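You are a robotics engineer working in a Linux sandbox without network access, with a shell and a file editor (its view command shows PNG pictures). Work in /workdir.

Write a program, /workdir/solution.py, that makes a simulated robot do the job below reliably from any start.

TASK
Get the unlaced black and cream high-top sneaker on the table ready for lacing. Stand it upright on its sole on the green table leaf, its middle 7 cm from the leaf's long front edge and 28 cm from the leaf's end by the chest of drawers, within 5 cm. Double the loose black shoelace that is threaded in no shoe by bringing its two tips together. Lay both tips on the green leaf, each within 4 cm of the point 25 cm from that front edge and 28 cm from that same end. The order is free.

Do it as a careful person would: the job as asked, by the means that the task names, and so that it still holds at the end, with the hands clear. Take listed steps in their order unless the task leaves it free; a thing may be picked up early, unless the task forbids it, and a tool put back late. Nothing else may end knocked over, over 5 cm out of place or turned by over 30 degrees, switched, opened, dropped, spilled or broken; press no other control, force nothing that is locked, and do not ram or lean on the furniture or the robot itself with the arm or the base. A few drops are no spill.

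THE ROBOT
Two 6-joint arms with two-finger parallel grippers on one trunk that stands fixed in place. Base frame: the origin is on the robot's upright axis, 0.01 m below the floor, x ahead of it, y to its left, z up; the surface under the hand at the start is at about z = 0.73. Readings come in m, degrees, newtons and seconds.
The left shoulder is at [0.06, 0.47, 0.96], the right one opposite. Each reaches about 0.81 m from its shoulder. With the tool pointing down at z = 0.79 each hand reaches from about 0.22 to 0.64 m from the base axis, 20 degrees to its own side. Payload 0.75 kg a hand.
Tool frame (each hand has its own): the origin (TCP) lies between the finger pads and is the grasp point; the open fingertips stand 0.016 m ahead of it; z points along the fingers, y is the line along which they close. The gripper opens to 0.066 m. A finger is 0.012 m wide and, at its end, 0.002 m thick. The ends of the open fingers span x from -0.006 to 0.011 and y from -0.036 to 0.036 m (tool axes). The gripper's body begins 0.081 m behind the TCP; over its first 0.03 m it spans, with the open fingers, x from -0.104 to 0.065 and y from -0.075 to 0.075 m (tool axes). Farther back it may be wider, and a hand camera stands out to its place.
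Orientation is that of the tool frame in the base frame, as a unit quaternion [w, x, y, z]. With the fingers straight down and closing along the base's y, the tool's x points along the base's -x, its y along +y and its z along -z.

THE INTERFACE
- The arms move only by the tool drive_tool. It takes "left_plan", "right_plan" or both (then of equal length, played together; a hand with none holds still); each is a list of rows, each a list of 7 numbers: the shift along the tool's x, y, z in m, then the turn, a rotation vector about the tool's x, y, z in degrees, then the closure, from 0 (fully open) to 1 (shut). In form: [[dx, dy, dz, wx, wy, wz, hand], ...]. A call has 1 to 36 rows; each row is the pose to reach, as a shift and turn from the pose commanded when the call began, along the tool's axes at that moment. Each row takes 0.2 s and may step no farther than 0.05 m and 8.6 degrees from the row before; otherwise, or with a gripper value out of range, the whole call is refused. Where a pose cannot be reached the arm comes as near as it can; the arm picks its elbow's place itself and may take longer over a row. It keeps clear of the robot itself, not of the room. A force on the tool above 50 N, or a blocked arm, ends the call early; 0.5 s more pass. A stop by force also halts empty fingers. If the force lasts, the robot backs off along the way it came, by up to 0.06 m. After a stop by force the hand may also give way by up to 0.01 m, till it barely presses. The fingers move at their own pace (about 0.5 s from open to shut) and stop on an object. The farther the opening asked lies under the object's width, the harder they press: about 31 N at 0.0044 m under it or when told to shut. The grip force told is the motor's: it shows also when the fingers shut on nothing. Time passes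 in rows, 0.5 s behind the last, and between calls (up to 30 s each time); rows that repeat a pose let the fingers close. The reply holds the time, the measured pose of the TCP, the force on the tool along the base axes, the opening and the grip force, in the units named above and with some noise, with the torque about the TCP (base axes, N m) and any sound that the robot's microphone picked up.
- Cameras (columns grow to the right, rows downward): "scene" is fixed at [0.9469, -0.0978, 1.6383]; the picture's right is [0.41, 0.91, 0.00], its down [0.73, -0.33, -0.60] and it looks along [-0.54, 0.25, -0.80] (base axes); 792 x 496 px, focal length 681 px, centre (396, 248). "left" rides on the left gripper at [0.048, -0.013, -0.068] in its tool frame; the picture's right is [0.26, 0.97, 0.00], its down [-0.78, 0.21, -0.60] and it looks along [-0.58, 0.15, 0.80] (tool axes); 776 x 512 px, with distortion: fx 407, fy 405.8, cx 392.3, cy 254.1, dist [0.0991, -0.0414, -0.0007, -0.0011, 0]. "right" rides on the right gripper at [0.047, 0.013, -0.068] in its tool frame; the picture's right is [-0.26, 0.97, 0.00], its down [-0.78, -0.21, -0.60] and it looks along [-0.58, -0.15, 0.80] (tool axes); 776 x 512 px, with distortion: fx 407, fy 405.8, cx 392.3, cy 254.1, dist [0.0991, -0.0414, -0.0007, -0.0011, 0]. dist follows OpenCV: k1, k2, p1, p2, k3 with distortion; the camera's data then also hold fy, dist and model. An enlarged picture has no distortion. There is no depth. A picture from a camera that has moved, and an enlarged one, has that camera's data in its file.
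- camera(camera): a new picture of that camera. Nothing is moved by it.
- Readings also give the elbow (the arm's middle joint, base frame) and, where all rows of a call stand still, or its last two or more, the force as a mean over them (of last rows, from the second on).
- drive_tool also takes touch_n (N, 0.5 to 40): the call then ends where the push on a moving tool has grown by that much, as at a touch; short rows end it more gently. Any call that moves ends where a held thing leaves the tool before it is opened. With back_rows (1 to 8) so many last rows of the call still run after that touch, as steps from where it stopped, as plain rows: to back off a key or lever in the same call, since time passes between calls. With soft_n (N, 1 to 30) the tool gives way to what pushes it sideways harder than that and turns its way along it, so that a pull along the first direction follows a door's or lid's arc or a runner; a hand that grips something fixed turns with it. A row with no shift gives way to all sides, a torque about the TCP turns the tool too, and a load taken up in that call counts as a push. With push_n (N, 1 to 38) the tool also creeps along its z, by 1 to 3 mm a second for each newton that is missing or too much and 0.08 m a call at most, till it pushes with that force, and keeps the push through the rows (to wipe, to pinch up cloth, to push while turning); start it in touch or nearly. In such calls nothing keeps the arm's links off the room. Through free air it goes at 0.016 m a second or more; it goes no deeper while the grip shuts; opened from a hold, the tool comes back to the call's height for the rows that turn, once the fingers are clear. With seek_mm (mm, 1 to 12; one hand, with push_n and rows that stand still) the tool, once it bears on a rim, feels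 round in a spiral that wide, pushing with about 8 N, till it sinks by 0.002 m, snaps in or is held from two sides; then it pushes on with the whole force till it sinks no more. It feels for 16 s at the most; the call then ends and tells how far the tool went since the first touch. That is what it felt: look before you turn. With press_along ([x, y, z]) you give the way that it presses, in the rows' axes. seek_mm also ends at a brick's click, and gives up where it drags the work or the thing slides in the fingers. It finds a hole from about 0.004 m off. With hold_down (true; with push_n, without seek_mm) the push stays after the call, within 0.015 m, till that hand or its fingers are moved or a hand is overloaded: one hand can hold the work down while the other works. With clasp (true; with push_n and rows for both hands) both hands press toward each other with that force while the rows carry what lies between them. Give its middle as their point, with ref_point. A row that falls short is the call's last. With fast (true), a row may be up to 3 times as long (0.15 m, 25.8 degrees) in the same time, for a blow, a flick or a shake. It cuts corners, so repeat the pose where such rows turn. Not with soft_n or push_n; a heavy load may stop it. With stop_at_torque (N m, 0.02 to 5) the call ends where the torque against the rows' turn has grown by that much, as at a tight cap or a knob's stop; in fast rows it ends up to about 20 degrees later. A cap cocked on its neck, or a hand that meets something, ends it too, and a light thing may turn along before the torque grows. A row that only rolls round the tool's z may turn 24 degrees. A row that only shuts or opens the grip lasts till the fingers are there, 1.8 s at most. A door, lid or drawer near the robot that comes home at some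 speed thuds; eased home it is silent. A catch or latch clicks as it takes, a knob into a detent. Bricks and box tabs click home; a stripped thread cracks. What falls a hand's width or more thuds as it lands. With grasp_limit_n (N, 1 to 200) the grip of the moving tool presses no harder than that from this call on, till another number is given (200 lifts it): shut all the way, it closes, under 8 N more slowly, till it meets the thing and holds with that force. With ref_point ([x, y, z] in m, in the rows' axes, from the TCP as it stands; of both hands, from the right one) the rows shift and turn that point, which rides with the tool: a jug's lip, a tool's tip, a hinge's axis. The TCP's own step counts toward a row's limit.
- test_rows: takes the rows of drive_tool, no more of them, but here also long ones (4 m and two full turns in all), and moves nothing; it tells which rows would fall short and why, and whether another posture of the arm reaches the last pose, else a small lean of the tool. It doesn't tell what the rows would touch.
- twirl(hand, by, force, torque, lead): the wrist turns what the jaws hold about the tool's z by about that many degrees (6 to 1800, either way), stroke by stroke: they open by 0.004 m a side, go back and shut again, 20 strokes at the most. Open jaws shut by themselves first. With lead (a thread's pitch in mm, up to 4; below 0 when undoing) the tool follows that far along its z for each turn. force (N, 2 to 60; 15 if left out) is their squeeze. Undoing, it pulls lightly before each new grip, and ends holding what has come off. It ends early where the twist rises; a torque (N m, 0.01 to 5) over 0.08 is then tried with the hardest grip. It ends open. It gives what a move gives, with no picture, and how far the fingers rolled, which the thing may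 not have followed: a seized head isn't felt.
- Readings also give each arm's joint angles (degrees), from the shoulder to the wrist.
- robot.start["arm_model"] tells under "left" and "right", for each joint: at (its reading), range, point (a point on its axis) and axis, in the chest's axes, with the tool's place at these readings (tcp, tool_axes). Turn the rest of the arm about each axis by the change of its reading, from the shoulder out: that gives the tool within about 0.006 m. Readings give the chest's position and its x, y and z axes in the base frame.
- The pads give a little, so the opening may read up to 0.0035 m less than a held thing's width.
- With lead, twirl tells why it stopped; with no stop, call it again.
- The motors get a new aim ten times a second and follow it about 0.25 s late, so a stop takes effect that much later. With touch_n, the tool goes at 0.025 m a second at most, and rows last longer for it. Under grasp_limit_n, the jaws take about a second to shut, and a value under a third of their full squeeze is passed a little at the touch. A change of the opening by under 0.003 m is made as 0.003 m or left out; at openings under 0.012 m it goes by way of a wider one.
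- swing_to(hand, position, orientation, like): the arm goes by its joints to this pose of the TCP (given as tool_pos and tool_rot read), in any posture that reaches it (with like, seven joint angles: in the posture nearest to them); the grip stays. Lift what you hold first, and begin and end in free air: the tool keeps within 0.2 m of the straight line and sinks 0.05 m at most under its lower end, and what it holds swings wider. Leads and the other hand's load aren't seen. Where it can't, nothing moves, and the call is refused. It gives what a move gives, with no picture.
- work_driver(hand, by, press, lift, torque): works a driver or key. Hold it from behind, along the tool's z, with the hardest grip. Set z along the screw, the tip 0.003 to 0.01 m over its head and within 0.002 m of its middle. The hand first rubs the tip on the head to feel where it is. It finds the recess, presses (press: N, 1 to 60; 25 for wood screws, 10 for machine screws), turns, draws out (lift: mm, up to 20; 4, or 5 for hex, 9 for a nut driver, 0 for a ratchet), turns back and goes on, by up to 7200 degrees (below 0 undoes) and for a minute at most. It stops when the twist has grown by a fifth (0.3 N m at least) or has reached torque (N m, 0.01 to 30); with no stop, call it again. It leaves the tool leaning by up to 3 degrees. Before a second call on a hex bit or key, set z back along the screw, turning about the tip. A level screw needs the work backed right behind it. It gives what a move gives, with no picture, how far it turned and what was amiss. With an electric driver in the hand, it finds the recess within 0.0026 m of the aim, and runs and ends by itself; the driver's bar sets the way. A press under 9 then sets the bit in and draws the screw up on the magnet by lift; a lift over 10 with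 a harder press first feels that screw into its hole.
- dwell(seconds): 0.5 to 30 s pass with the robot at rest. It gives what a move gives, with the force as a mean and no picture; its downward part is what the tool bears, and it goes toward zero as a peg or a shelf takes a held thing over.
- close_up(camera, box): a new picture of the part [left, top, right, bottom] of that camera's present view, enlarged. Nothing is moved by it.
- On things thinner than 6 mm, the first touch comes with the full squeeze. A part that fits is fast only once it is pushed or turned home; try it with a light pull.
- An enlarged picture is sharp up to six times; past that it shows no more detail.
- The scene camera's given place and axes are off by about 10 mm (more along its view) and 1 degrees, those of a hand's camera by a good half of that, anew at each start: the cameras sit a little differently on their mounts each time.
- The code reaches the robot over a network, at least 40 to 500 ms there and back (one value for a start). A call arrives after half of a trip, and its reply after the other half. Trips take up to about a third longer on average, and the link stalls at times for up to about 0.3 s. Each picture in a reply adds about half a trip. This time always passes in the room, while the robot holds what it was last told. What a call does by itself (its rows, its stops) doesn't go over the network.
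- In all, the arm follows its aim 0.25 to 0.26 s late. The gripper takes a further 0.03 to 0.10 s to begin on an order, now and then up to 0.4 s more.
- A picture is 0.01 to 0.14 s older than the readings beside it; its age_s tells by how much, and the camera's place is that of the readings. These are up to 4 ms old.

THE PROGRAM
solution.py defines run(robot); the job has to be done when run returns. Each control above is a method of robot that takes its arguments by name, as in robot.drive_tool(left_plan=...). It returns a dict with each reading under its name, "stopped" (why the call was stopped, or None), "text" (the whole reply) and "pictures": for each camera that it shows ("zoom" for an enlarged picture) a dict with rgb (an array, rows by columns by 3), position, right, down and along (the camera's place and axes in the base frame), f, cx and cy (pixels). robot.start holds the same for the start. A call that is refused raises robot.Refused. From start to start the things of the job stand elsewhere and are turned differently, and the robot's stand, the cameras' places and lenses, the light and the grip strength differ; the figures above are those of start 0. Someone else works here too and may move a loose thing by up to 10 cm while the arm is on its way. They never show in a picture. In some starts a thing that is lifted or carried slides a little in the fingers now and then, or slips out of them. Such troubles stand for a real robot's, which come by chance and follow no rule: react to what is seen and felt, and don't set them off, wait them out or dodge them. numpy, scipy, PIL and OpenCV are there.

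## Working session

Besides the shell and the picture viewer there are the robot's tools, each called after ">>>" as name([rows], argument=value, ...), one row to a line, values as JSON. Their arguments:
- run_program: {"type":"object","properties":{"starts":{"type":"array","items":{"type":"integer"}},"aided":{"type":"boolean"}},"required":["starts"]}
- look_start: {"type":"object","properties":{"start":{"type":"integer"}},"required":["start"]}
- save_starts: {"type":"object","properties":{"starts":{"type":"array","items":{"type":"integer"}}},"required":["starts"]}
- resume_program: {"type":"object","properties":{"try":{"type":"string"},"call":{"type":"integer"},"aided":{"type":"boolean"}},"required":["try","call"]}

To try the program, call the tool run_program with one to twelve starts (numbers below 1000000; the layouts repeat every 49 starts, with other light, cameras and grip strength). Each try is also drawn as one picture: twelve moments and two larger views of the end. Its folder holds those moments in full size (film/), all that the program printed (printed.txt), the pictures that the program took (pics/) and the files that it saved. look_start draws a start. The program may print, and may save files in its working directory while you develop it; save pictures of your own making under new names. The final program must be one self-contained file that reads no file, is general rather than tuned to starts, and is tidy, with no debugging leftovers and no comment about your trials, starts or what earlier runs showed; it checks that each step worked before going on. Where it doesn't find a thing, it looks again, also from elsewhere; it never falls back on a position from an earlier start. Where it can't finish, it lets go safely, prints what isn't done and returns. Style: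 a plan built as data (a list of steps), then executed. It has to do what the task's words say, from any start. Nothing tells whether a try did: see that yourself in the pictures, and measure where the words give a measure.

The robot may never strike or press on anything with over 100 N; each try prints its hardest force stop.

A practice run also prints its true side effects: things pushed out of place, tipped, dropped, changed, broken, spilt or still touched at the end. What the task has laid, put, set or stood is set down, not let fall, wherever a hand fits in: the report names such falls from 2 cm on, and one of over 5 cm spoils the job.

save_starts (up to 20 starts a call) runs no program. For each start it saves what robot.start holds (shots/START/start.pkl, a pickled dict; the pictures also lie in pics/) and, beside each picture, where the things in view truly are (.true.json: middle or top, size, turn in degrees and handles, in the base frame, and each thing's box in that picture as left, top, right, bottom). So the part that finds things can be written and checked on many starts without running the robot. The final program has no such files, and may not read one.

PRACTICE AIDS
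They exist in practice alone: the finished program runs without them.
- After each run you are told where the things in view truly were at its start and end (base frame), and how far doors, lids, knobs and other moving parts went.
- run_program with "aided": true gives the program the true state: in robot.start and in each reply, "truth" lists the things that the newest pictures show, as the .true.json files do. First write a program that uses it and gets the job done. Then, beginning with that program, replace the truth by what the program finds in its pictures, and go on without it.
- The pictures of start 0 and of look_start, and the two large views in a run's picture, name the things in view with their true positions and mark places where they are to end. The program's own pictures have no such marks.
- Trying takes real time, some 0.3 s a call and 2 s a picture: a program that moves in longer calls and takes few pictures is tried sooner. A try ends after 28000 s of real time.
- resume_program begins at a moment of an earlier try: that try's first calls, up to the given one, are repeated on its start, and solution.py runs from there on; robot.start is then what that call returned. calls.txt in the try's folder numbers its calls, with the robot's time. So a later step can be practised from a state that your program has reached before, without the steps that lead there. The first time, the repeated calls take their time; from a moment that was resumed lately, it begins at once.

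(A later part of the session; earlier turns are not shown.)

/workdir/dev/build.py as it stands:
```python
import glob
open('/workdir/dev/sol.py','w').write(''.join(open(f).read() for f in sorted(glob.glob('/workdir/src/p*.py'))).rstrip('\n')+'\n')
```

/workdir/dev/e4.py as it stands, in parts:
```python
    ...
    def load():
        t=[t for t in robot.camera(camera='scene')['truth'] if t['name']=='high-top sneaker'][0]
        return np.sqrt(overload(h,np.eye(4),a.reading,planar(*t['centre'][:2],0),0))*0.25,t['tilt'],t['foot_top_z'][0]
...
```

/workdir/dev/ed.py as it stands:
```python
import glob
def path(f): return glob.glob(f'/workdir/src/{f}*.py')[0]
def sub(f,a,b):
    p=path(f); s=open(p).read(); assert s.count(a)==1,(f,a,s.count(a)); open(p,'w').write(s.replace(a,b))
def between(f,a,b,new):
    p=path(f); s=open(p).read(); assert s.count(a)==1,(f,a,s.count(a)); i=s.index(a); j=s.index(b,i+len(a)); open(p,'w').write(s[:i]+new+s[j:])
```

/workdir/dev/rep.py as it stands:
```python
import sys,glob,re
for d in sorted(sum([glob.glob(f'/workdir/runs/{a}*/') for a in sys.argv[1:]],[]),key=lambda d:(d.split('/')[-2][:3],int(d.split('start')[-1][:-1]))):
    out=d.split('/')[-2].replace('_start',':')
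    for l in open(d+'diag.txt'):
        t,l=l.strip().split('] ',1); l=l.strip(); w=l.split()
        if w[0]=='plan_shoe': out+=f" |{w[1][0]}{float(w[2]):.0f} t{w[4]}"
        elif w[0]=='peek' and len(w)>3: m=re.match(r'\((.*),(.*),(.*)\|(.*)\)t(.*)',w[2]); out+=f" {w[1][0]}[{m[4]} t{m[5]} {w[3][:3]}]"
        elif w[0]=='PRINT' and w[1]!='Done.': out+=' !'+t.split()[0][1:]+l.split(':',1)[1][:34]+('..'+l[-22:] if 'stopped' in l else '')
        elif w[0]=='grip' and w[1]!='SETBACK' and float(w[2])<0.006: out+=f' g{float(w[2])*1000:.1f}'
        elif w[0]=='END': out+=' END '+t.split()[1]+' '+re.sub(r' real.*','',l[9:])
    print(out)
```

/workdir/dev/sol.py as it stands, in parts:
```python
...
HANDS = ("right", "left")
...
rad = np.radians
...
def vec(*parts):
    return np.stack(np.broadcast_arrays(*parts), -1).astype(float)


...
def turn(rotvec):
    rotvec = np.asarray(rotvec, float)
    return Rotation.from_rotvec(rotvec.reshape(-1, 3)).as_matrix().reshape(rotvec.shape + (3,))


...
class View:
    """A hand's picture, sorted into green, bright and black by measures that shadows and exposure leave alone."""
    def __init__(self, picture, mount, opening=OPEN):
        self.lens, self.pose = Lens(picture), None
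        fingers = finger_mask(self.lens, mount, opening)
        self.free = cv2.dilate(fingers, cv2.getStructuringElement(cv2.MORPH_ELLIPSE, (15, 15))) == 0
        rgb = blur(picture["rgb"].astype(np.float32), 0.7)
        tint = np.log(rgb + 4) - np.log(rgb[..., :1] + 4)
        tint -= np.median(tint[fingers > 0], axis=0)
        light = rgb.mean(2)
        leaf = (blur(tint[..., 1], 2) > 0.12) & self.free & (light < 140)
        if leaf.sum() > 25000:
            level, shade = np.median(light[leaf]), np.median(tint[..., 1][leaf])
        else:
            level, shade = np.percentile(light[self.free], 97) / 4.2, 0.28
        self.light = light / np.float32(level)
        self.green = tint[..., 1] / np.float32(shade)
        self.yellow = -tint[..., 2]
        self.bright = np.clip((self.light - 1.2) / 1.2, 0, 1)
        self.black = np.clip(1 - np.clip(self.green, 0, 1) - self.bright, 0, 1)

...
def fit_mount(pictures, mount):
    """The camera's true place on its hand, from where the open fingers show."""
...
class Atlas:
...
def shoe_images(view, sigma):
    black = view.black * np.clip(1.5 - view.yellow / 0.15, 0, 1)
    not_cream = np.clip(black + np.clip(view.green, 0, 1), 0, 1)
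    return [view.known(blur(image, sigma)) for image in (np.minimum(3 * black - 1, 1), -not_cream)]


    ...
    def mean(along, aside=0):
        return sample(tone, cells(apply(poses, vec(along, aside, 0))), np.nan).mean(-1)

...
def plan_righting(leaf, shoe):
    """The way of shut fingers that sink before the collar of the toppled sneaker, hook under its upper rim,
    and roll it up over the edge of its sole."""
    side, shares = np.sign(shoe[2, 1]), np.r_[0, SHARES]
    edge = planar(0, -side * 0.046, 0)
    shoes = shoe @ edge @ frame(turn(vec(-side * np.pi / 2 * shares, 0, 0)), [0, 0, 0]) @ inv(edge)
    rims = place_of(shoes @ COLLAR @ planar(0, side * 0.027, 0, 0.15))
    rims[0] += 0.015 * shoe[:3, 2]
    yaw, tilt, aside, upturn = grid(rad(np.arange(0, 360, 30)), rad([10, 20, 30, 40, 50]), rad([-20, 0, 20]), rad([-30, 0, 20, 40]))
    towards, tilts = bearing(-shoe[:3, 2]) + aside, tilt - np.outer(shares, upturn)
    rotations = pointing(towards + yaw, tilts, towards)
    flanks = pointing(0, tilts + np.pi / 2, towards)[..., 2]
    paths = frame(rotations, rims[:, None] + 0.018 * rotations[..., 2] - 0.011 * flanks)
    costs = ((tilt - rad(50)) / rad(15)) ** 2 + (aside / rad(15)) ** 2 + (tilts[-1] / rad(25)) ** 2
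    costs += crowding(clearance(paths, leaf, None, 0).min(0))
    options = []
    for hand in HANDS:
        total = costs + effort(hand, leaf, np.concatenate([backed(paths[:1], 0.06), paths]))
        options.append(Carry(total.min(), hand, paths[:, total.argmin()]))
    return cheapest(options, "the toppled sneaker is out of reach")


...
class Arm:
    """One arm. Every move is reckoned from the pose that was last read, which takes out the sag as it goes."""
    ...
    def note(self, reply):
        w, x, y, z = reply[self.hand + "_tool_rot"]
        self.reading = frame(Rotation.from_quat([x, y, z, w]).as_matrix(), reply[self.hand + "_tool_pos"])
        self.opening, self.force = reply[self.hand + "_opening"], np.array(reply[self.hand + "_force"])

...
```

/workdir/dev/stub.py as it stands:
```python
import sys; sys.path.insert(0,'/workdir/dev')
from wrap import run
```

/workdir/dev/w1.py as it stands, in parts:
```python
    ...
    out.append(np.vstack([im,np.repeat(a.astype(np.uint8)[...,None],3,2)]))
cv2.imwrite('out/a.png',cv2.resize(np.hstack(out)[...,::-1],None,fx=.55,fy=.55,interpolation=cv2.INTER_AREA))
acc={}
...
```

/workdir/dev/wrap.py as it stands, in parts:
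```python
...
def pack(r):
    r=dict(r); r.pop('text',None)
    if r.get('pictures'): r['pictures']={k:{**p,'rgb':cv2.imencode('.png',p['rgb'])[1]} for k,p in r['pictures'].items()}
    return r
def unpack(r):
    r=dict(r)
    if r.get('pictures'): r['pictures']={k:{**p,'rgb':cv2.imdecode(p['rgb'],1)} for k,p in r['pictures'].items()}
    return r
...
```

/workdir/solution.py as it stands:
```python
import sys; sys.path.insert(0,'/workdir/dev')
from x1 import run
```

>>> resume_program(try="031_start58821", call=56, aided=true)

```text
start 58821: the program ran to its end; ended at 418 s after 198 calls; force stops 1, the hardest at 50 N; side effects: none; picture: runs/039_start58821/film.png
truly, at the start (base frame, m): high-top sneaker middle [0.5, 0.032, 0.8], turned -85.0 degrees; table front leaf top [0.308, 0.345, 0.724], turned -91.0 degrees; lace tip middle [0.433, 0.18, 0.726], turned -141.0 degrees; lace tip middle [0.428, -0.236, 0.726], turned -163.0 degrees; left-foot high-top tongue middle [0.5, 0.029, 0.813], turned to -0.6 degrees (shut -14.0, open 5.0); tin lid middle [0.721, -0.182, 0.739], turned -111.0 degrees; shoe wax tin middle [0.721, -0.182, 0.733], turned -111.0 degrees; tin lid middle [0.7, -0.044, 0.73], turned -91.0 degrees; shoelace middle [0.642, 0.087, 0.726]
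truly, at the end (base frame, m): high-top sneaker middle [0.249, 0.036, 0.8], turned -85.0 degrees; lace tip middle [0.405, 0.034, 0.726], turned -117.0 degrees; lace tip middle [0.391, 0.021, 0.726], turned 119.0 degrees
truly, parts that move: left-foot high-top tongue turns from -14 (shut) to 5 (open) degrees: -0.6 at the start, -1.5 to 2.8 on the way, -1.5 at the end; carton lid turns from 0 (shut) to 150 (open) degrees: -0 at the start, -0 to -0 on the way, -0 at the end
stand the sneaker at its place: the left hand was stopped: s
Done.
```

```bash
cd /workdir; R=$(ls -d runs/* | tail -1); echo $R; grep -v "find_shoe\| tips" $R/diag.txt | cut -c1-130 | head -24; sed -n 9,36p $R/moves.txt
```

```text
runs/039_start58821
[11 116s p4] stock shoe (252,303,48|-73) true (177,281,48|-73)t90 leads (282,18,0|-160)1.6 (278,435,0|-145)1.4 (30,0,0|8)0.3 true 
[16 145s p4] grip left 0.0 (53,325,133|78) [-3. 10.  3.]
[35 170s p4] drive SETBACK the left hand was stopped: stopped in row 4 (left hand): the force on 
[35 170s p4] PRINT stand the sneaker at its place: the left hand was stopped: stopped in row 4 (left hand): the force on the tool
[51 200s p8] stock shoe (331,288,0|-96) true (328,287,76|-96)t0 leads (279,437,0|-138)1.1 (285,20,0|-158)1.1 (31,1,0|5)0.2 true (2
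[51 200s p8] plan_shoe left 1.5 (343,412,124|-7) 13 -> (80,405,124|3) 13
[65 232s p10] grip left 0.0197 (341,404,125|-8) [-0. -2.  6.]
[65 232s p10]    peek pinch (327,289,78|-96)t1 o19.7
[81 250s p10] carried (79,406,154|3) 0.0187
[81 250s p10]    peek carried (93,291,107|-84)t4 o18.7
[88 256s p10] touch (81,404,127|3) aim (80,405,125|3) [-6. 10. 14.]
[104 288s p14] stock shoe (97,285,0|-83) true (96,288,76|-84)t0 leads (280,433,0|-138)1.6 (284,18,0|-158)1.1 true (278,435,2|-140)
[104 288s p14] plan_tip left 1.3 (284,436,16|-138) 0 -> (253,293,16|-129) 0
[108 302s p15] plan_tip left 1.5 (283,434,16|-136) 0 -> (252,293,16|-126) 0
[118 314s p15] touch (285,433,13|-136) aim (283,434,16|-136) [ 9. -5. 15.]
[119 315s p15] grip left 0.002 (282,437,15|-136) [-7.  6. 15.]
[133 329s p15] carried (253,292,34|-126) 0.002
[138 334s p15] touch (254,291,16|-127) aim (252,293,16|-126) [-13.  16.   7.]
[143 341s p16] sorted goal (250,289,0|-111) laid (254,285,0|-115) leads (284,18,0|-158)
[143 341s p16] plan_tip right 2.2 (288,20,16|-158) 0 -> (245,263,16|138) 6
[148 355s p17] plan_tip right 2.5 (289,21,16|-160) 0 -> (245,261,16|137) 12
[157 366s p17] touch (289,22,18|-160) aim (289,21,16|-160) [-14.  -7.  21.]
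[158 367s p17] grip right 0.002 (289,26,17|-160) [-13.  -4.  18.]
[172 382s p17] carried (246,262,33|137) 0.002
15 l err [ 3.  3. -0.] F 13 z 133 elb 92 o66.0 travel
17 l err [-0.  1.  1.] F 7 z 105 elb 93 o0.0 reach
18 l err [-0.  0. -1.] F 6 z 88 elb 94 o0.0 reach
19 l err [1. 0. 0.] F 7 z 75 elb 94 o0.0 reach
20 l err [-0.  1. -0.] F 5 z 63 elb 94 o0.0 reach
21 l err [-1. -0.  1.] F 6 z 55 elb 94 o0.0 reach
22 l err [-1. -2.  0.] F 16 z 55 elb 94 o0.0 reach
23 l err [-1. -0. -4.] F 11 z 69 elb 94 o0.0 reach
24 l err [ 1.  1. -0.] F 10 z 91 elb 93 o0.0 reach
25 l err [-1. -1.  0.] F 9 z 106 elb 91 o0.0 reach
26 l err [-0.  0.  1.] F 10 z 120 elb 91 o0.0 reach
27 l err [ 0. -1.  1.] F 8 z 132 elb 89 o0.0 reach
28 l err [-0. -1.  3.] F 10 z 142 elb 86 o0.0 reach
29 l err [ 1.  1. -0.] F 17 z 145 elb 85 o0.0 reach
30 l err [-0. -1.  3.] F 18 z 151 elb 82 o0.0 reach
31 l err [-0.  2. -3.] F 16 z 146 elb 80 o0.0 reach
32 l err [-0. -6. 10.] F 18 z 155 elb 77 o0.0 reach
33 l err [-1. -6.  9.] F 25 z 155 elb 77 o0.0 reach
34 l err [ 2. -9. 21.] F 37 z 162 elb 74 o0.0 reach
37 l err [ 0.  2. -5.] F 9 z 175 elb 74 o29.9 withdraw
39 l err [-1. -0.  0.] F 8 z 246 elb 68 o42.2 withdraw
43 l err [-1.  2. -1.] F 16 z 448 elb 71 o66.0 travel
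45 l err [-1.  1.  6.] F 10 z 455 elb 68 o66.0 travel
47 l err [ 1.  1. -4.] F 12 z 424 elb 100 o66.0 travel
48 r err [ 2.  1. -1.] F 17 z 448 elb 70 o66.0 travel
50 r err [-0.  2. -2.] F 17 z 447 elb 68 o66.0 travel
52 r err [ 2. -1. -4.] F 14 z 424 elb 100 o66.0 travel
55 l err [-1. -1. -6.] F 23 z 265 elb 34 o66.0 travel
```

```bash
cd /workdir/dev; PYTHONPATH=. python3 - <<'E'
from ed import *
sub('p4','turn(vec(-side * np.pi / 2 * shares, 0, 0))','turn(vec(-side * rad(62) * shares, 0, 0))')
sub('p4','and roll it up over the edge of its sole."""','and roll it over the edge of its sole until it is past its balance."""')
E
python3 build.py; cp stub.py ../solution.py; python3 -c "
for l,k in zip([19,20,22,23,25,26,28,29],[1301,1402,1503,1604,1705,1806,1907,2008]): print(k*49+l,end=', ')"
```

```text
63768, 68718, 73669, 78619, 83570, 88520, 93471, 98421, 
```

>>> run_program(starts=[4900,58821,37,27,63768,68718,73669,78619,83570,88520,93471,98421], aided=true)

```text
start 4900: the program ran to its end; ended at 259 s after 157 calls; force stops 0; side effects: none; picture: runs/040_start4900/film.png
truly, at the start (base frame, m): high-top sneaker middle [0.531, 0.126, 0.805], turned -8.0 degrees; table front leaf top [0.327, 0.387, 0.73], turned -86.0 degrees; lace tip middle [0.468, 0.337, 0.731], turned 79.0 degrees; lace tip middle [0.487, -0.075, 0.731], turned 134.0 degrees; left-foot high-top tongue middle [0.534, 0.125, 0.818], turned to -0.6 degrees (shut -14.0, open 5.0); brass wire brush middle [0.606, 0.428, 0.743], turned 15.0 degrees; brass wire brush middle [0.611, 0.41, 0.734], turned 12.0 degrees; shoelace middle [0.682, 0.176, 0.731]; steel wire brush middle [0.607, 0.445, 0.734], turned 14.0 degrees; scrubbing brush middle [0.602, 0.471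, 0.747], turned 13.0 degrees; toothbrush middle [0.576, 0.516, 0.768], turned 14.0 degrees
truly, at the end (base frame, m): high-top sneaker middle [0.274, 0.066, 0.805], turned -87.0 degrees; table front leaf top [0.327, 0.387, 0.73], turned -86.0 degrees; lace tip middle [0.461, 0.085, 0.731], turned -179.0 degrees; lace tip middle [0.454, 0.068, 0.731], turned 98.0 degrees; left-foot high-top tongue middle [0.274, 0.062, 0.818], turned to -1.1 degrees (shut -14.0, open 5.0)
truly, parts that move: left-foot high-top tongue turns from -14 (shut) to 5 (open) degrees: -0.6 at the start, -1.1 to -0.6 on the way, -1.1 at the end
Done.

start 58821: the program ran to its end; ended at 244 s after 156 calls; force stops 0; side effects: none; picture: runs/040_start58821/film.png
truly, at the start (base frame, m): high-top sneaker middle [0.5, 0.032, 0.8], turned -85.0 degrees; table front leaf top [0.308, 0.345, 0.724], turned -91.0 degrees; lace tip middle [0.433, 0.18, 0.726], turned -141.0 degrees; lace tip middle [0.428, -0.236, 0.726], turned -163.0 degrees; left-foot high-top tongue middle [0.5, 0.029, 0.813], turned to -0.6 degrees (shut -14.0, open 5.0); tin lid middle [0.721, -0.182, 0.739], turned -111.0 degrees; shoe wax tin middle [0.721, -0.182, 0.733], turned -111.0 degrees; tin lid middle [0.7, -0.044, 0.73], turned -91.0 degrees; shoelace middle [0.642, 0.087, 0.726]
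truly, at the end (base frame, m): high-top sneaker middle [0.242, 0.039, 0.8], turned -88.0 degrees; lace tip middle [0.406, 0.036, 0.726], turned -121.0 degrees; lace tip middle [0.39, 0.022, 0.726], turned 117.0 degrees
truly, parts that move: left-foot high-top tongue turns from -14 (shut) to 5 (open) degrees: -0.6 at the start, -1.3 to -0.6 on the way, -1.3 at the end; carton lid turns from 0 (shut) to 150 (open) degrees: -0 at the start, -0 to -0 on the way, -0 at the end
Done.

start 37: the program ran to its end; ended at 360 s after 226 calls; force stops 0; side effects: high-top sneaker was let fall 4 cm into its place; picture: runs/040_start37/film.png
truly, at the start (base frame, m): high-top sneaker middle [0.574, -0.218, 0.789], turned -93.0 degrees; table front leaf top [0.402, 0.284, 0.713], turned -95.0 degrees; lace tip middle [0.521, 0.13, 0.714], turned 35.0 degrees; lace tip middle [0.467, -0.259, 0.714], turned 124.0 degrees; left-foot high-top tongue middle [0.574, -0.221, 0.802], turned to -0.6 degrees (shut -14.0, open 5.0); shoelace middle [0.659, 0.011, 0.715]; brass wire brush middle [0.686, 0.263, 0.717], turned 3.0 degrees; brass wire brush middle [0.684, 0.281, 0.726], turned 6.0 degrees; steel wire brush middle [0.687, 0.297, 0.717], turned 5.0 degrees; scrubbing brush middle [0.686, 0.323, 0.73], turned 4.0 degrees; toothbrush middle [0.668, 0.372, 0.752], turned 5.0 degrees; tin lid middle [0.785, -0.266, 0.728], turned -115.0 degrees; shoe wax tin middle [0.785, -0.266, 0.721], turned -115.0 degrees; tin lid middle [0.772, -0.127, 0.718], turned -95.0 degrees
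truly, at the end (base frame, m): high-top sneaker middle [0.321, -0.013, 0.789], turned -91.0 degrees; table front leaf top [0.402, 0.284, 0.713], turned -95.0 degrees; lace tip middle [0.496, -0.036, 0.714], turned 149.0 degrees; lace tip middle [0.481, -0.052, 0.714], turned -175.0 degrees
truly, parts that move: left-foot high-top tongue turns from -14 (shut) to 5 (open) degrees: -0.6 at the start, -4.1 to -0.6 on the way, -4.1 at the end
stand the sneaker at its place: the left hand was stopped: s
Done.

start 27: the program ran to its end; ended at 446 s after 226 calls; force stops 0; side effects: none; picture: runs/040_start27/film.png
truly, at the start (base frame, m): high-top sneaker middle [0.54, -0.025, 0.799], turned -74.0 degrees; table front leaf top [0.351, 0.378, 0.723], turned -93.0 degrees; lace tip middle [0.425, 0.328, 0.725], turned -73.0 degrees; lace tip middle [0.424, -0.172, 0.725], turned -64.0 degrees; left-foot high-top tongue middle [0.541, -0.029, 0.812], turned to -0.6 degrees (shut -14.0, open 5.0); brass wire brush middle [0.632, 0.384, 0.737], turned 8.0 degrees; brass wire brush middle [0.635, 0.365, 0.728], turned 5.0 degrees; scrubbing brush middle [0.634, 0.426, 0.741], turned 6.0 degrees; steel wire brush middle [0.635, 0.4, 0.728], turned 7.0 degrees; toothbrush middle [0.613, 0.474, 0.762], turned 7.0 degrees; shoelace middle [0.625, 0.126, 0.734]; plastic tub middle [0.641, 0.511, 0.746], turned -89.0 degrees
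truly, at the end (base frame, m): high-top sneaker middle [0.269, 0.065, 0.801], turned 83.0 degrees; table front leaf top [0.351, 0.378, 0.723], turned -93.0 degrees; lace tip middle [0.445, 0.058, 0.725], turned -52.0 degrees; lace tip middle [0.421, 0.049, 0.725], turned 55.0 degrees; left-foot high-top tongue middle [0.27, 0.068, 0.812], turned to -1.7 degrees (shut -14.0, open 5.0)
truly, parts that move: left-foot high-top tongue turns from -14 (shut) to 5 (open) degrees: -0.6 at the start, -1.7 to -0.6 on the way, -1.7 at the end
Done.

start 63768: the program ran to its end; ended at 331 s after 199 calls; force stops 0; side effects: none; picture: runs/040_start63768/film.png
truly, at the start (base frame, m): high-top sneaker middle [0.594, 0.094, 0.803], turned 96.0 degrees; table front leaf top [0.339, 0.394, 0.728], turned -83.0 degrees; lace tip middle [0.416, 0.332, 0.729], turned 89.0 degrees; lace tip middle [0.476, -0.147, 0.729], turned 120.0 degrees; left-foot high-top tongue middle [0.593, 0.097, 0.816], turned to -0.6 degrees (shut -14.0, open 5.0)
truly, at the end (base frame, m): high-top sneaker middle [0.294, 0.068, 0.803], turned 101.0 degrees; table front leaf top [0.339, 0.394, 0.728], turned -83.0 degrees; lace tip middle [0.48, 0.101, 0.729], turned -164.0 degrees; lace tip middle [0.48, 0.082, 0.729], turned 51.0 degrees; left-foot high-top tongue middle [0.294, 0.071, 0.815], turned to -1.9 degrees (shut -14.0, open 5.0)
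truly, parts that move: left-foot high-top tongue turns from -14 (shut) to 5 (open) degrees: -0.6 at the start, -1.9 to -0.6 on the way, -1.9 at the end
Done.

start 68718: the program ran to its end; ended at 334 s after 202 calls; force stops 0; side effects: none; picture: runs/040_start68718/film.png
truly, at the start (base frame, m): high-top sneaker middle [0.542, 0.073, 0.794], turned 145.0 degrees; table front leaf top [0.34, 0.346, 0.718], turned -87.0 degrees; lace tip middle [0.4, 0.195, 0.72], turned 104.0 degrees; lace tip middle [0.394, -0.204, 0.72], turned 86.0 degrees; left-foot high-top tongue middle [0.539, 0.075, 0.807], turned to -0.6 degrees (shut -14.0, open 5.0); shoelace middle [0.621, 0.079, 0.72]; brass wire brush middle [0.624, 0.36, 0.723], turned 11.0 degrees; brass wire brush middle [0.62, 0.378, 0.732], turned 13.0 degrees; steel wire brush middle [0.621, 0.394, 0.723], turned 12.0 degrees; scrubbing brush middle [0.617, 0.42, 0.736], turned 12.0 degrees; toothbrush middle [0.593, 0.466, 0.757], turned 12.0 degrees
truly, at the end (base frame, m): high-top sneaker middle [0.279, 0.03, 0.794], turned 96.0 degrees; table front leaf top [0.34, 0.346, 0.718], turned -87.0 degrees; lace tip middle [0.454, 0.043, 0.72], turned -153.0 degrees; lace tip middle [0.456, 0.028, 0.72], turned -34.0 degrees
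truly, parts that move: left-foot high-top tongue turns from -14 (shut) to 5 (open) degrees: -0.6 at the start, -2.1 to 0.6 on the way, -2.1 at the end
Done.

start 73669: the program ran to its end; ended at 362 s after 201 calls; force stops 0; side effects: none; picture: runs/040_start73669/film.png
truly, at the start (base frame, m): high-top sneaker middle [0.581, -0.01, 0.796], turned 105.0 degrees; table front leaf top [0.348, 0.346, 0.72], turned -90.0 degrees; lace tip middle [0.422, 0.248, 0.721], turned 100.0 degrees; lace tip middle [0.363, -0.224, 0.721], turned 47.0 degrees; left-foot high-top tongue middle [0.58, -0.007, 0.809], turned to -0.6 degrees (shut -14.0, open 5.0); shoelace middle [0.633, 0.057, 0.722]; brass wire brush middle [0.629, 0.365, 0.733], turned 10.0 degrees; brass wire brush middle [0.632, 0.347, 0.724], turned 8.0 degrees; steel wire brush middle [0.631, 0.381, 0.724], turned 9.0 degrees; scrubbing brush middle [0.628, 0.407, 0.737], turned 9.0 degrees; toothbrush middle [0.606, 0.454, 0.759], turned 9.0 degrees
truly, at the end (base frame, m): high-top sneaker middle [0.271, 0.003, 0.796], turned 88.0 degrees; table front leaf top [0.348, 0.346, 0.72], turned -90.0 degrees; lace tip middle [0.446, 0.034, 0.721], turned -160.0 degrees; lace tip middle [0.444, 0.02, 0.722], turned -2.0 degrees
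truly, parts that move: left-foot high-top tongue turns from -14 (shut) to 5 (open) degrees: -0.6 at the start, -3.2 to -0.6 on the way, -3.2 at the end; small spray bottle trigger turns from 0 (shut) to 20 (open) degrees: -0 at the start, -0 to -0 on the way, -0 at the end
Done.

start 78619: the program ran to its end; ended at 386 s after 238 calls; force stops 0; side effects: none; picture: runs/040_start78619/film.png
truly, at the start (base frame, m): high-top sneaker middle [0.567, 0.07, 0.789], turned 53.0 degrees; table front leaf top [0.362, 0.375, 0.714], turned -90.0 degrees; lace tip middle [0.444, 0.427, 0.715], turned 40.0 degrees; lace tip middle [0.459, -0.138, 0.715], turned 136.0 degrees; left-foot high-top tongue middle [0.569, 0.073, 0.802], turned to -0.6 degrees (shut -14.0, open 5.0); shoelace middle [0.668, 0.139, 0.715]
truly, at the end (base frame, m): high-top sneaker middle [0.28, 0.054, 0.789], turned 89.0 degrees; table front leaf top [0.362, 0.375, 0.714], turned -90.0 degrees; lace tip middle [0.471, 0.063, 0.715], turned 162.0 degrees; lace tip middle [0.468, 0.047, 0.715], turned 79.0 degrees
truly, parts that move: left-foot high-top tongue turns from -14 (shut) to 5 (open) degrees: -0.6 at the start, -2.2 to -0.6 on the way, -2.2 at the end
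stand the sneaker at its place: it slid in the fingers
Done.

start 83570: the program ran to its end; ended at 420 s after 237 calls; force stops 0; side effects: none; picture: runs/040_start83570/film.png
truly, at the start (base frame, m): high-top sneaker middle [0.498, 0.001, 0.79], turned 101.0 degrees; table front leaf top [0.348, 0.32, 0.715], turned -94.0 degrees; lace tip middle [0.419, 0.291, 0.716], turned -54.0 degrees; lace tip middle [0.467, -0.147, 0.716], turned -72.0 degrees; left-foot high-top tongue middle [0.498, 0.005, 0.803], turned to -0.6 degrees (shut -14.0, open 5.0); shoelace middle [0.653, 0.079, 0.716]; brass wire brush middle [0.631, 0.301, 0.719], turned 4.0 degrees; brass wire brush middle [0.629, 0.319, 0.728], turned 6.0 degrees; steel wire brush middle [0.633, 0.335, 0.719], turned 5.0 degrees; scrubbing brush middle [0.632, 0.362, 0.732], turned 5.0 degrees; toothbrush middle [0.613, 0.41, 0.753], turned 5.0 degrees; shoe wax tin middle [0.73, -0.006, 0.723], turned -84.0 degrees
truly, at the end (base frame, m): high-top sneaker middle [0.229, -0.017, 0.79], turned 93.0 degrees; table front leaf top [0.348, 0.32, 0.715], turned -94.0 degrees; lace tip middle [0.412, -0.002, 0.716], turned -48.0 degrees; lace tip middle [0.428, -0.013, 0.716], turned -136.0 degrees
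truly, parts that move: left-foot high-top tongue turns from -14 (shut) to 5 (open) degrees: -0.6 at the start, -3.2 to -0.6 on the way, -3.2 at the end
stand the sneaker at its place: the right hand was stopped: 
Done.

start 88520: the program ran to its end; ended at 391 s after 184 calls; force stops 0; side effects: none; picture: runs/040_start88520/film.png
truly, at the start (base frame, m): high-top sneaker middle [0.527, -0.1, 0.797], turned -86.0 degrees; table front leaf top [0.301, 0.321, 0.721], turned -89.0 degrees; lace tip middle [0.453, 0.303, 0.723], turned 138.0 degrees; lace tip middle [0.332, -0.179, 0.723], turned -91.0 degrees; left-foot high-top tongue middle [0.528, -0.103, 0.81], turned to -0.6 degrees (shut -14.0, open 5.0); shoelace middle [0.596, 0.116, 0.723]; brass wire brush middle [0.581, 0.346, 0.735], turned 12.0 degrees; brass wire brush middle [0.585, 0.328, 0.726], turned 9.0 degrees; steel wire brush middle [0.583, 0.363, 0.726], turned 11.0 degrees; scrubbing brush middle [0.58, 0.389, 0.739], turned 10.0 degrees; toothbrush middle [0.557, 0.435, 0.76], turned 11.0 degrees; plastic tub middle [0.581, 0.473, 0.744], turned -85.0 degrees; shoe wax tin middle [0.712, 0.032, 0.73], turned -79.0 degrees
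truly, at the end (base frame, m): high-top sneaker middle [0.302, -0.042, 0.798], turned -76.0 degrees; table front leaf top [0.301, 0.321, 0.721], turned -89.0 degrees; lace tip middle [0.452, 0.303, 0.723], turned 137.0 degrees; lace tip middle [0.33, -0.182, 0.723], turned -101.0 degrees
truly, parts that move: left-foot high-top tongue turns from -14 (shut) to 5 (open) degrees: -0.6 at the start, -1.4 to -0.6 on the way, -1.4 at the end
stand the sneaker at its place: the sneaker is not where it 
stand the sneaker at its place: the sneaker is not where it 
stand the sneaker at its place: the sneaker is not where it 
stand the sneaker at its place: the sneaker is not where it 
stand the sneaker at its place: the sneaker is not where it 
stand the sneaker at its place: the sneaker is not where it 
Not done: stand the sneaker at its place; lay one lace tip a

start 93471: the program ran to its end; ended at 622 s after 380 calls; force stops 0; side effects: none; picture: runs/040_start93471/film.png
truly, at the start (base frame, m): high-top sneaker middle [0.561, -0.023, 0.796], turned 108.0 degrees; table front leaf top [0.294, 0.339, 0.72], turned -85.0 degrees; lace tip middle [0.41, 0.232, 0.722], turned -28.0 degrees; lace tip middle [0.496, -0.179, 0.722], turned 11.0 degrees; left-foot high-top tongue middle [0.559, -0.019, 0.809], turned to -0.6 degrees (shut -14.0, open 5.0); shoelace middle [0.63, 0.147, 0.729]; brass wire brush middle [0.577, 0.367, 0.725], turned 13.0 degrees; brass wire brush middle [0.571, 0.385, 0.734], turned 16.0 degrees; steel wire brush middle [0.572, 0.401, 0.725], turned 15.0 degrees; shoe wax tin middle [0.725, 0.081, 0.729], turned -75.0 degrees; scrubbing brush middle [0.567, 0.427, 0.738], turned 14.0 degrees; tin lid middle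 [0.729, -0.002, 0.726], turned -85.0 degrees; toothbrush middle [0.54, 0.472, 0.759], turned 15.0 degrees; tin lid middle [0.766, -0.136, 0.735], turned -105.0 degrees; shoe wax tin middle [0.766, -0.136, 0.729], turned -105.0 degrees
truly, at the end (base frame, m): high-top sneaker middle [0.249, 0.02, 0.797], turned 92.0 degrees; table front leaf top [0.294, 0.339, 0.72], turned -85.0 degrees; lace tip middle [0.428, 0.049, 0.722], turned -25.0 degrees; lace tip middle [0.425, 0.024, 0.722], turned 57.0 degrees
truly, parts that move: left-foot high-top tongue turns from -14 (shut) to 5 (open) degrees: -0.6 at the start, -2.6 to -0.6 on the way, -2.6 at the end; small spray bottle trigger turns from 0 (shut) to 20 (open) degrees: -0 at the start, -0 to -0 on the way, -0 at the end
lay the other tip beside it: the left hand was stopped: stop
lay the other tip beside it: no further lace tip is to be se
Done.

start 98421: the program ran to its end; ended at 377 s after 207 calls; force stops 0; side effects: none; picture: runs/040_start98421/film.png
truly, at the start (base frame, m): high-top sneaker middle [0.595, 0.098, 0.798], turned 85.0 degrees; table front leaf top [0.32, 0.344, 0.722], turned -86.0 degrees; left-foot high-top tongue middle [0.595, 0.102, 0.811], turned to -0.5 degrees (shut -14.0, open 5.0); brass wire brush middle [0.599, 0.382, 0.736], turned 14.0 degrees; toothbrush middle [0.57, 0.47, 0.761], turned 13.0 degrees; scrubbing brush middle [0.595, 0.424, 0.74], turned 13.0 degrees; brass wire brush middle [0.603, 0.364, 0.727], turned 12.0 degrees; steel wire brush middle [0.6, 0.398, 0.727], turned 13.0 degrees; shoelace middle [0.619, 0.122, 0.724]; plastic tub middle [0.592, 0.509, 0.745], turned -83.0 degrees; tin lid middle [0.745, -0.009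, 0.728], turned -86.0 degrees; tin lid middle [0.778, -0.144, 0.737], turned -106.0 degrees; shoe wax tin middle [0.778, -0.144, 0.731], turned -106.0 degrees; shoe wax tin middle [0.744, 0.074, 0.731], turned -76.0 degrees
truly, at the end (base frame, m): high-top sneaker middle [0.275, 0.015, 0.798], turned 87.0 degrees; table front leaf top [0.32, 0.344, 0.722], turned -86.0 degrees; lace tip middle [0.443, 0.047, 0.724], turned -175.0 degrees; lace tip middle [0.445, 0.027, 0.724], turned 110.0 degrees
truly, parts that move: left-foot high-top tongue turns from -14 (shut) to 5 (open) degrees: -0.5 at the start, -2.1 to -0.5 on the way, -2.1 at the end
Done.
```

```bash
cd /workdir/dev; export OMP_NUM_THREADS=1; python3 rep.py 040 | cut -c1-200; cat d.sh; grep -v " tips" ../runs/040_start88520/diag.txt | cut -c1-125 | head -50
```

```text
040:27 |l6 t13 p[-71 t1 o20] f[-71 t1 o19] f[-87 t3 o19] |r3 t5 p[-83 t2 o20] c[94 t3 o20] g1.6 g1.8 END 446s (84,281,78|86)t1 tips (261,283,2|-49) (237,273,2|58)
040:37 |r8 t19 p[-86 t0 o12] f[-82 t10 o12] f[-51 t1 o12] |l0 t8 p[-51 t2 o20] !82 the left hand was stopped: stoppe.. the held thing left t g1.7 g1.7 g1.7 END 360s (95,295,76|-86)t0 tips (272,287,1|1
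040:4900 |l1 t8 p[-13 t2 o20] c[-91 t2 o19] g1.6 g1.6 END 259s (75,281,75|-91)t0 tips (263,287,1|177) (254,270,1|94)
040:58821 |l2 t13 p[-85 t0 o20] c[-86 t2 o19] g2.0 g2.0 END 244s (89,290,76|-87)t0 tips (253,290,2|-120) (238,276,2|118)
040:63768 |l16 t37 p[87 t1 o19] f[85 t6 o17] f[65 t6 o16] |r0 t8 p[61 t0 o21] c[93 t1 o20] g1.6 g1.6 END 331s (66,279,75|94)t0 tips (254,290,1|-171) (252,271,1|44)
040:68718 |l14 t36 p[154 t0 o14] f[155 t1 o14] f[135 t1 o14] |r0 t8 p[135 t4 o20] c[93 t6 o19] g1.6 g2.1 END 334s (73,285,76|93)t0 tips (248,289,2|-156) (249,274,2|-37)
040:73669 |r11 t24 p[104 t1 o33] f[88 t11 o23] f[110 t13 o20] |l2 t13 p[109 t2 o10] c[89 t10 o10] g2.0 g2.0 END 362s (73,255,76|88)t0 tips (248,286,1|-160) (246,272,2|-2)
040:78619 |r10 t24 p[52 t0 o14] f[52 t0 o14] !30 it slid in the fingers |l9 t18 p[56 t2 o16] f[56 t3 o15] f[39 t4 o15] |r0 t8 p[35 t0 o22] c[88 t0 o21] g1.9 g1.9 END 386s (68,276,75|89)t0 tips (259,28
040:83570 |r6 t13 p[104 t0 o23] f[99 t5 o20] f[116 t7 o20] |l2 t24 p[110 t0 o14] c[97 t8 o13] |r5 t8 p[99 t0 o22] !125 the right hand was stopped: stopp..): the held thing left g1.7 g1.7 END 419s (55,
040:88520 |r8 t24 p[-84 t0 o15] f[-81 t2 o14] f[-65 t1 o14] |l1 t8 !61 the sneaker is not where it was |l1 t8 !76 the sneaker is not where it was |l1 t8 !90 the sneaker is not where it was |l6 t19 !10
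040:93471 |r8 t19 p[104 t0 o24] f[98 t3 o21] f[119 t3 o20] |l3 t13 p[104 t0 o12] c[85 t4 o11] g1.8 g1.4 !176 the left hand was stopped: stoppe..he held thing left the !216 no further lace tip is to be
040:98421 |r17 t37 p[80 t0 o34] f[58 t2 o19] f[71 t3 o19] |l2 t13 p[64 t1 o11] c[85 t5 o10] g1.6 g1.6 END 376s (82,272,76|83)t0 tips (252,293,2|-179) (253,273,2|106)
#!/bin/bash
# d.sh RUN from to
awk -v a=$2 -v b=$3 '{n=substr($1,2)+0; if(n>=a&&n<=b) print}' /workdir/runs/$1/diag.txt | grep -v "find_shoe\|carried\|touch (" | sed 's/,0|/|/g; s/ [0-9]*s p/ p/' | cut -c1-${4:-200}
[14 29s p4]   find_shoe (369,171,0|-89) fit 0.75 seen 0.2650 true (369,173,76|-87)t0
[14 29s p4] stock shoe (369,171,0|-89) true (369,173,76|-87)t0 leads (171,96,0|-92)1.2 (301,582,0|135)0.5 true (302,577,2|137
[14 29s p4] plan_shoe right 7.9 (334,270,123|78) 24 -> (188,371,123|94) 24
[17 44s p5]   find_shoe (368,172,0|-88) fit 0.91 seen 0.1512 true (369,173,76|-87)t0
[19 47s p6]   find_shoe (368,171,0|-86) fit 0.96 seen 0.3207 true (369,173,76|-87)t0
[27 57s p6] grip right 0.015 (329,267,121|80) [1. 2. 2.]
[27 57s p6]    peek pinch (367,176,76|-84)t0 o15.0
[29 60s p6] flex -2 [-14. -12. -10.] 24.0
[29 60s p6]    peek flex (371,182,101|-81)t2 o14.1
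[43 77s p6] flex 3 [14. 22.  7.] 31.0
[43 77s p6]    peek flex (251,294,78|-65)t1 o14.0
[57 103s p10]   find_shoe (250,292,0|-64) fit 0.76 seen 0.2792 true (251,294,78|-65)t1
[57 103s p10] stock shoe (250,292,0|-64) true (251,294,78|-65)t1 leads (170,97,0|-97)1.2 (299,582,0|140)0.3 true (301,577,2|1
[57 103s p10] plan_shoe left 0.7 (193,404,124|25) 8 -> (71,405,124|3) 8
[61 120s p11]   find_shoe (248,288,0|-63) fit 0.57 seen 0.1966 true (251,294,78|-65)t1
[61 120s p11] PRINT stand the sneaker at its place: the sneaker is not where it was
[72 146s p15]   find_shoe (250,292,0|-64) fit 0.75 seen 0.2838 true (251,294,78|-65)t1
[72 146s p15] stock shoe (250,292,0|-64) true (251,294,78|-65)t1 leads (170,96,0|-93)1.1 (301,579,0|135)0.3 true (301,577,2|1
[72 146s p15] plan_shoe left 0.6 (196,405,124|-154) 8 -> (74,405,124|-175) 8
[76 162s p16]   find_shoe (250,290,0|-67) fit 0.57 seen 0.1732 true (251,294,78|-65)t1
[76 162s p16] PRINT stand the sneaker at its place: the sneaker is not where it was
[86 181s p20]   find_shoe (250,292,0|-64) fit 0.75 seen 0.2848 true (251,294,78|-65)t1
[86 181s p20] stock shoe (250,292,0|-64) true (251,294,78|-65)t1 leads (170,96,0|-93)1.3 (301,578,0|137)0.5 true (301,577,2|1
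[86 181s p20] plan_shoe left 1.1 (246,379,122|116) 8 -> (110,362,122|95) 8
[90 199s p21]   find_shoe (251,286,0|-65) fit 0.43 seen 0.1880 true (251,294,78|-65)t1
[90 199s p21] PRINT stand the sneaker at its place: the sneaker is not where it was
[100 221s p25]   find_shoe (250,292,0|-65) fit 0.75 seen 0.2844 true (251,294,78|-65)t1
[100 221s p25] stock shoe (250,292,0|-65) true (251,294,78|-65)t1 leads (170,96,0|-94)1.2 (301,578,0|139)0.7 true (301,577,2|
[100 221s p25] plan_shoe left 5.9 (182,354,122|114) 19 -> (111,193,122|-96) 19
[105 242s p26]   find_shoe (251,290,0|-65) fit 0.60 seen 0.2037 true (251,294,78|-65)t1
[107 244s p27]   find_shoe (250,289,0|-65) fit 0.56 seen 0.4003 true (251,294,78|-65)t1
[107 244s p27] PRINT stand the sneaker at its place: the sneaker is not where it was
[117 268s p31]   find_shoe (250,292,0|-64) fit 0.76 seen 0.2854 true (251,294,78|-65)t1
[117 268s p31] stock shoe (250,292,0|-64) true (251,294,78|-65)t1 leads (171,97,0|-95)1.1 (302,577,0|136)0.3 true (301,577,2|
[117 268s p31] plan_shoe left 2.3 (250,365,122|-76) 13 -> (109,348,122|-98) 13
[120 281s p32]   find_shoe (246,290,0|-65) fit 0.43 seen 0.1961 true (251,294,78|-65)t1
[120 281s p32] PRINT stand the sneaker at its place: the sneaker is not where it was
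[129 298s p36]   find_shoe (250,292,0|-65) fit 0.76 seen 0.2854 true (251,294,78|-65)t1
[129 298s p36] stock shoe (250,292,0|-65) true (251,294,78|-65)t1 leads (171,98,0|-93)1.1 (310,569,0|141)0.4 true (301,577,2|
[129 298s p36] plan_shoe left 6.6 (180,361,122|-75) 8 -> (93,313,122|-87) 8
[132 311s p37]   find_shoe (247,292,0|-66) fit 0.77 seen 0.1621 true (251,294,78|-65)t1
[134 315s p38]   find_shoe (254,293,0|-60) fit 0.84 seen 0.2347 true (251,294,78|-65)t1
[142 325s p38] grip left 0.0123 (180,355,122|-71) [ 7. -6. 10.]
[142 325s p38]    peek pinch (250,294,78|-65)t1 o12.3
[144 329s p38] flex -1 [ -7.  11. -10.] 71.0
[144 329s p38]    peek flex (252,286,101|-65)t3 o12.2
[157 342s p38] flex 3 [ 4. -9.  2.] 78.0
[157 342s p38]    peek flex (146,235,77|-77)t1 o12.2
[171 367s p42]   find_shoe (142,233,0|-76) fit 0.78 seen 0.1827 true (145,235,77|-77)t1
[171 367s p42] stock shoe (142,233,0|-76) true (145,235,77|-77)t1 leads (301,577,0|139)0.3 true (301,577,2|136)t0
```

```bash
cd /workdir/dev; export OMP_NUM_THREADS=1; cat > w3.py <<'E'
import sys,io
from wrap import *
run_=sys.argv[1]; nums=list(map(int,sys.argv[2:]))
log=pickle.load(open(f'/workdir/runs/{run_}/log.pkl','rb'))
last={}; n=0; out=[]
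st=unpack(log[0][2])
class R0: start=st
arms={h:Arm(R0,h) for h in HANDS}
pics={h:[arms[h].first_picture] for h in HANDS}
for name,kw,r in log[:16]:
    if name=='camera': pics[kw['camera']].append(unpack(r)['pictures'][kw['camera']])
for h in HANDS: arms[h].mount=fit_mount(pics[h],arms[h].given_mount)
for name,kw,r in log:
    last.update(r)
    if name=='camera':
        n+=1
        if n in nums:
            h=kw['camera']; p=unpack(r)['pictures'][h]; v=View(p,arms[h].mount,last[h+'_opening'])
            g=lambda a:np.repeat((np.clip(np.nan_to_num(a),0,1)*255).astype(np.uint8)[...,None],3,2)
            out.append(np.vstack([p['rgb'],g(shoe_images(v,2)[0]/2+.5),np.dstack([g(v.bright)[...,0],g(v.green)[...,0],g(v.yellow/0.225)[...,0]])]))
cv2.imwrite('out/a.png',cv2.resize(np.hstack(out)[...,::-1],None,fx=.45,fy=.45,interpolation=cv2.INTER_AREA))
E
python3 w3.py 040_start88520 11 21 27 6
```

```text
(no output)
```

View /workdir/dev/out/a.png

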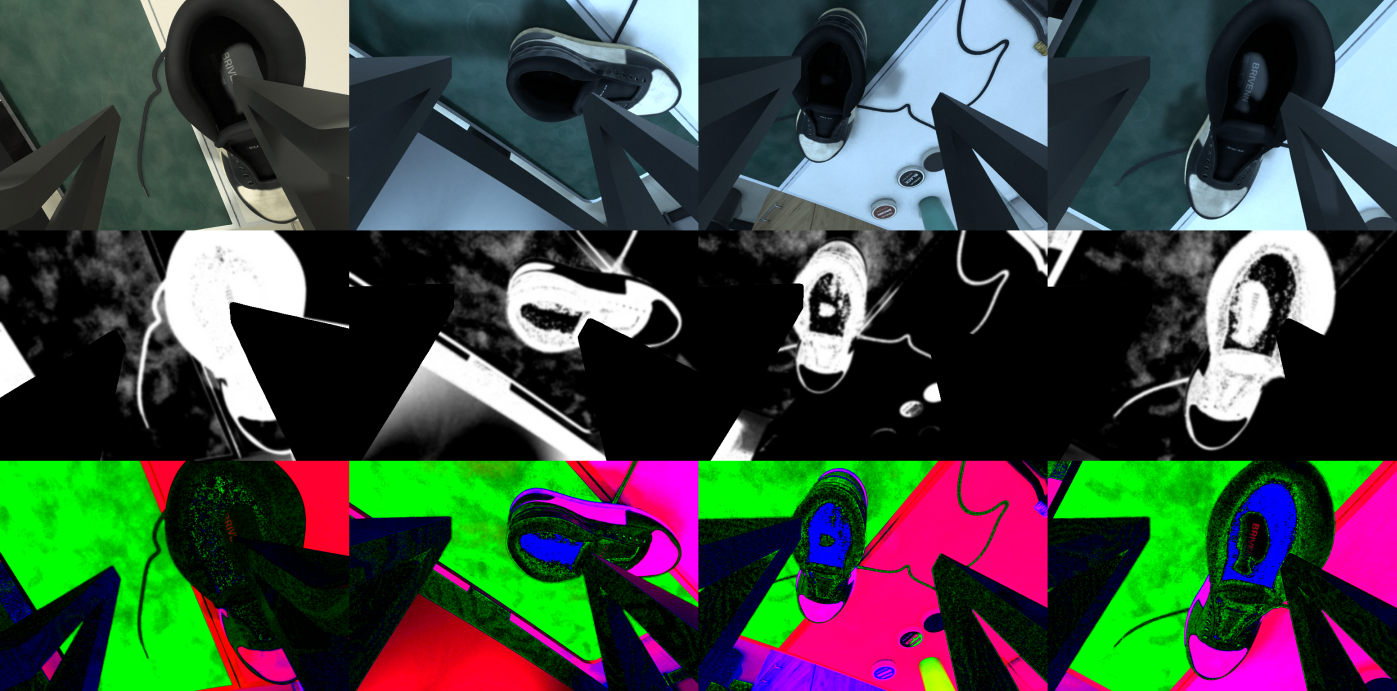

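```bash
cd /workdir/dev; export OMP_NUM_THREADS=1; PYTHONPATH=. python3 - <<'E'
from ed import *
sub('p1','''        tint = np.log(rgb + 4) - np.log(rgb[..., :1] + 4)
        tint -= np.median(tint[fingers > 0], axis=0)
''','''        grey = rgb[fingers > 0] + 0.5
        rgb /= np.median(grey / grey.mean(1, keepdims=True), axis=0)
        tint = np.log(rgb + 4) - np.log(rgb[..., :1] + 4)
''')
E
python3 build.py; ./d.sh 040_start37 60 100 150; grep -A12 "^7[2] " ../runs/040_start37/moves.txt; ./d.sh 040_start83570 105 140 150;  grep -A10 "^118 " ../runs/040_start83570/moves.txt; python3 - <<'E'
import pickle
for r,n in (('040_start37',82),('040_start83570',125),('040_start93471',176)):
    L=pickle.load(open(f'/workdir/runs/{r}/log.pkl','rb')); x=L[n][2]; print(x['stopped'],{k:v for k,v in x.items() if 'open' in k or 'sound' in k or 'finger' in k},[ (L[n-1][2][k]) for k in ('left_finger_force','right_finger_force')])
E
```

```text
[69 p12] grip left 0.0207 (87,408,123|-137) [ 4. -8.  9.]
[69 p12]    peek pinch (174,320,79|-51)t2 o20.7
[82 p12] drive SETBACK the left hand was stopped: stopped in row 1 (left hand): the held thin
[82 p12] carry SETBACK the left hand was stopped: stopped in row 1 (left hand): the held thin
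[82 p12] PRINT stand the sneaker at its place: the left hand was stopped: stopped in row 1 (left hand): the held thing left t
[97 p16] stock shoe (89,295|-86) true (95,295,76|-86)t0 leads (279,450|40)1.0 (249,93|75)0.9 (302,304|-178)0.2 true (282,454,1|41)t4 (253,95,1|77)t3
[97 p16] plan_tip left 5.3 (273,446,16|40) 8 -> (251,296,17|152) 36
72 l err [ 1. -2.  5.] F 21 z 159 elb 73 o19.9 convey
73 l err [ 1. -1.  0.] F 17 z 154 elb 73 o19.9 convey
74 l err [-1. -1. -1.] F 16 z 153 elb 73 o19.9 convey
75 l err [ 0.  1. -1.] F 17 z 153 elb 72 o19.9 convey
76 l err [-1.  1. -1.] F 16 z 153 elb 73 o19.9 convey
77 l err [1. 0. 1.] F 20 z 155 elb 72 o19.9 convey
78 l err [ 0. -1.  1.] F 14 z 155 elb 72 o19.9 convey
79 l err [ 0.  1. -0.] F 22 z 154 elb 72 o19.9 convey
80 l err [0. 0. 0.] F 13 z 154 elb 72 o19.9 convey
81 l err [ 1. -2.  2.] F 15 z 155 elb 72 o20.7 convey
84 l err [ 0.  1. -5.] F 9 z 169 elb 70 o30.0 withdraw
86 l err [-1.  1. -1.] F 9 z 242 elb 60 o42.0 withdraw
89 l err [-0.  1. -2.] F 18 z 455 elb 71 o66.1 travel
[109 p16] stock shoe (43,265|106) true (55,267,75|99)t0 leads (294,148|-86)0.7 (221,578|-53)0.4 true (223,574,1|-50)t5 (295,135,1|-76)t4
[109 p16] plan_shoe right 4.8 (77,145,124|17) 8 -> (73,155,124|-3) 8
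[122 p18] grip right 0.0226 (78,143,123|10) [ 0. -0.  7.]
[122 p18]    peek pinch (54,260,76|99)t0 o22.6
[125 p18] drive SETBACK the right hand was stopped: stopped in row 1 (right hand): the held th
[125 p18] carry SETBACK the right hand was stopped: stopped in row 1 (right hand): the held th
[125 p18] PRINT stand the sneaker at its place: the right hand was stopped: stopped in row 1 (right hand): the held thing left
118 r err [-1.  1. -0.] F 7 z 158 elb 95 o49.7 reach
119 r err [-1.  0.  1.] F 9 z 145 elb 96 o49.7 reach
120 r err [ 1. -0.  0.] F 7 z 133 elb 97 o49.7 reach
121 r err [ 2. -0.  0.] F 8 z 124 elb 97 o49.7 reach
123 r err [ -1.  -4. -12.] F 18 z 140 elb 97 o22.1 carry
124 r err [-0.  4.  8.] F 8 z 160 elb 97 o16.6 carry
127 r err [-1. -1. -5.] F 11 z 173 elb 96 o30.0 withdraw
129 r err [0. 0. 0.] F 9 z 245 elb 88 o42.0 withdraw
133 r err [ 3. -3. -4.] F 8 z 451 elb 71 o66.0 travel
135 r err [-3. -1.  6.] F 18 z 461 elb 68 o66.0 travel
137 r err [ 1.  0. -3.] F 14 z 433 elb 99 o66.0 travel
stopped in row 1 (left hand): the held thing left the tool; the commanded pose is now the measured one {'left_opening': 0.0, 'left_finger_force': 24.3, 'right_opening': 0.0661, 'right_finger_force': 0.0} [0.0, 0.1]
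stopped in row 1 (right hand): the held thing left the tool; the commanded pose is now the measured one {'left_opening': 0.0657, 'left_finger_force': 0.0, 'right_opening': 0.0, 'right_finger_force': 18.0} [0.0, 0.2]
stopped in row 1 (left hand): the held thing left the tool; the commanded pose is now the measured one {'left_opening': 0.0, 'left_finger_force': 21.8, 'right_opening': 0.0658, 'right_finger_force': 0.1} [27.3, 0.1]
```

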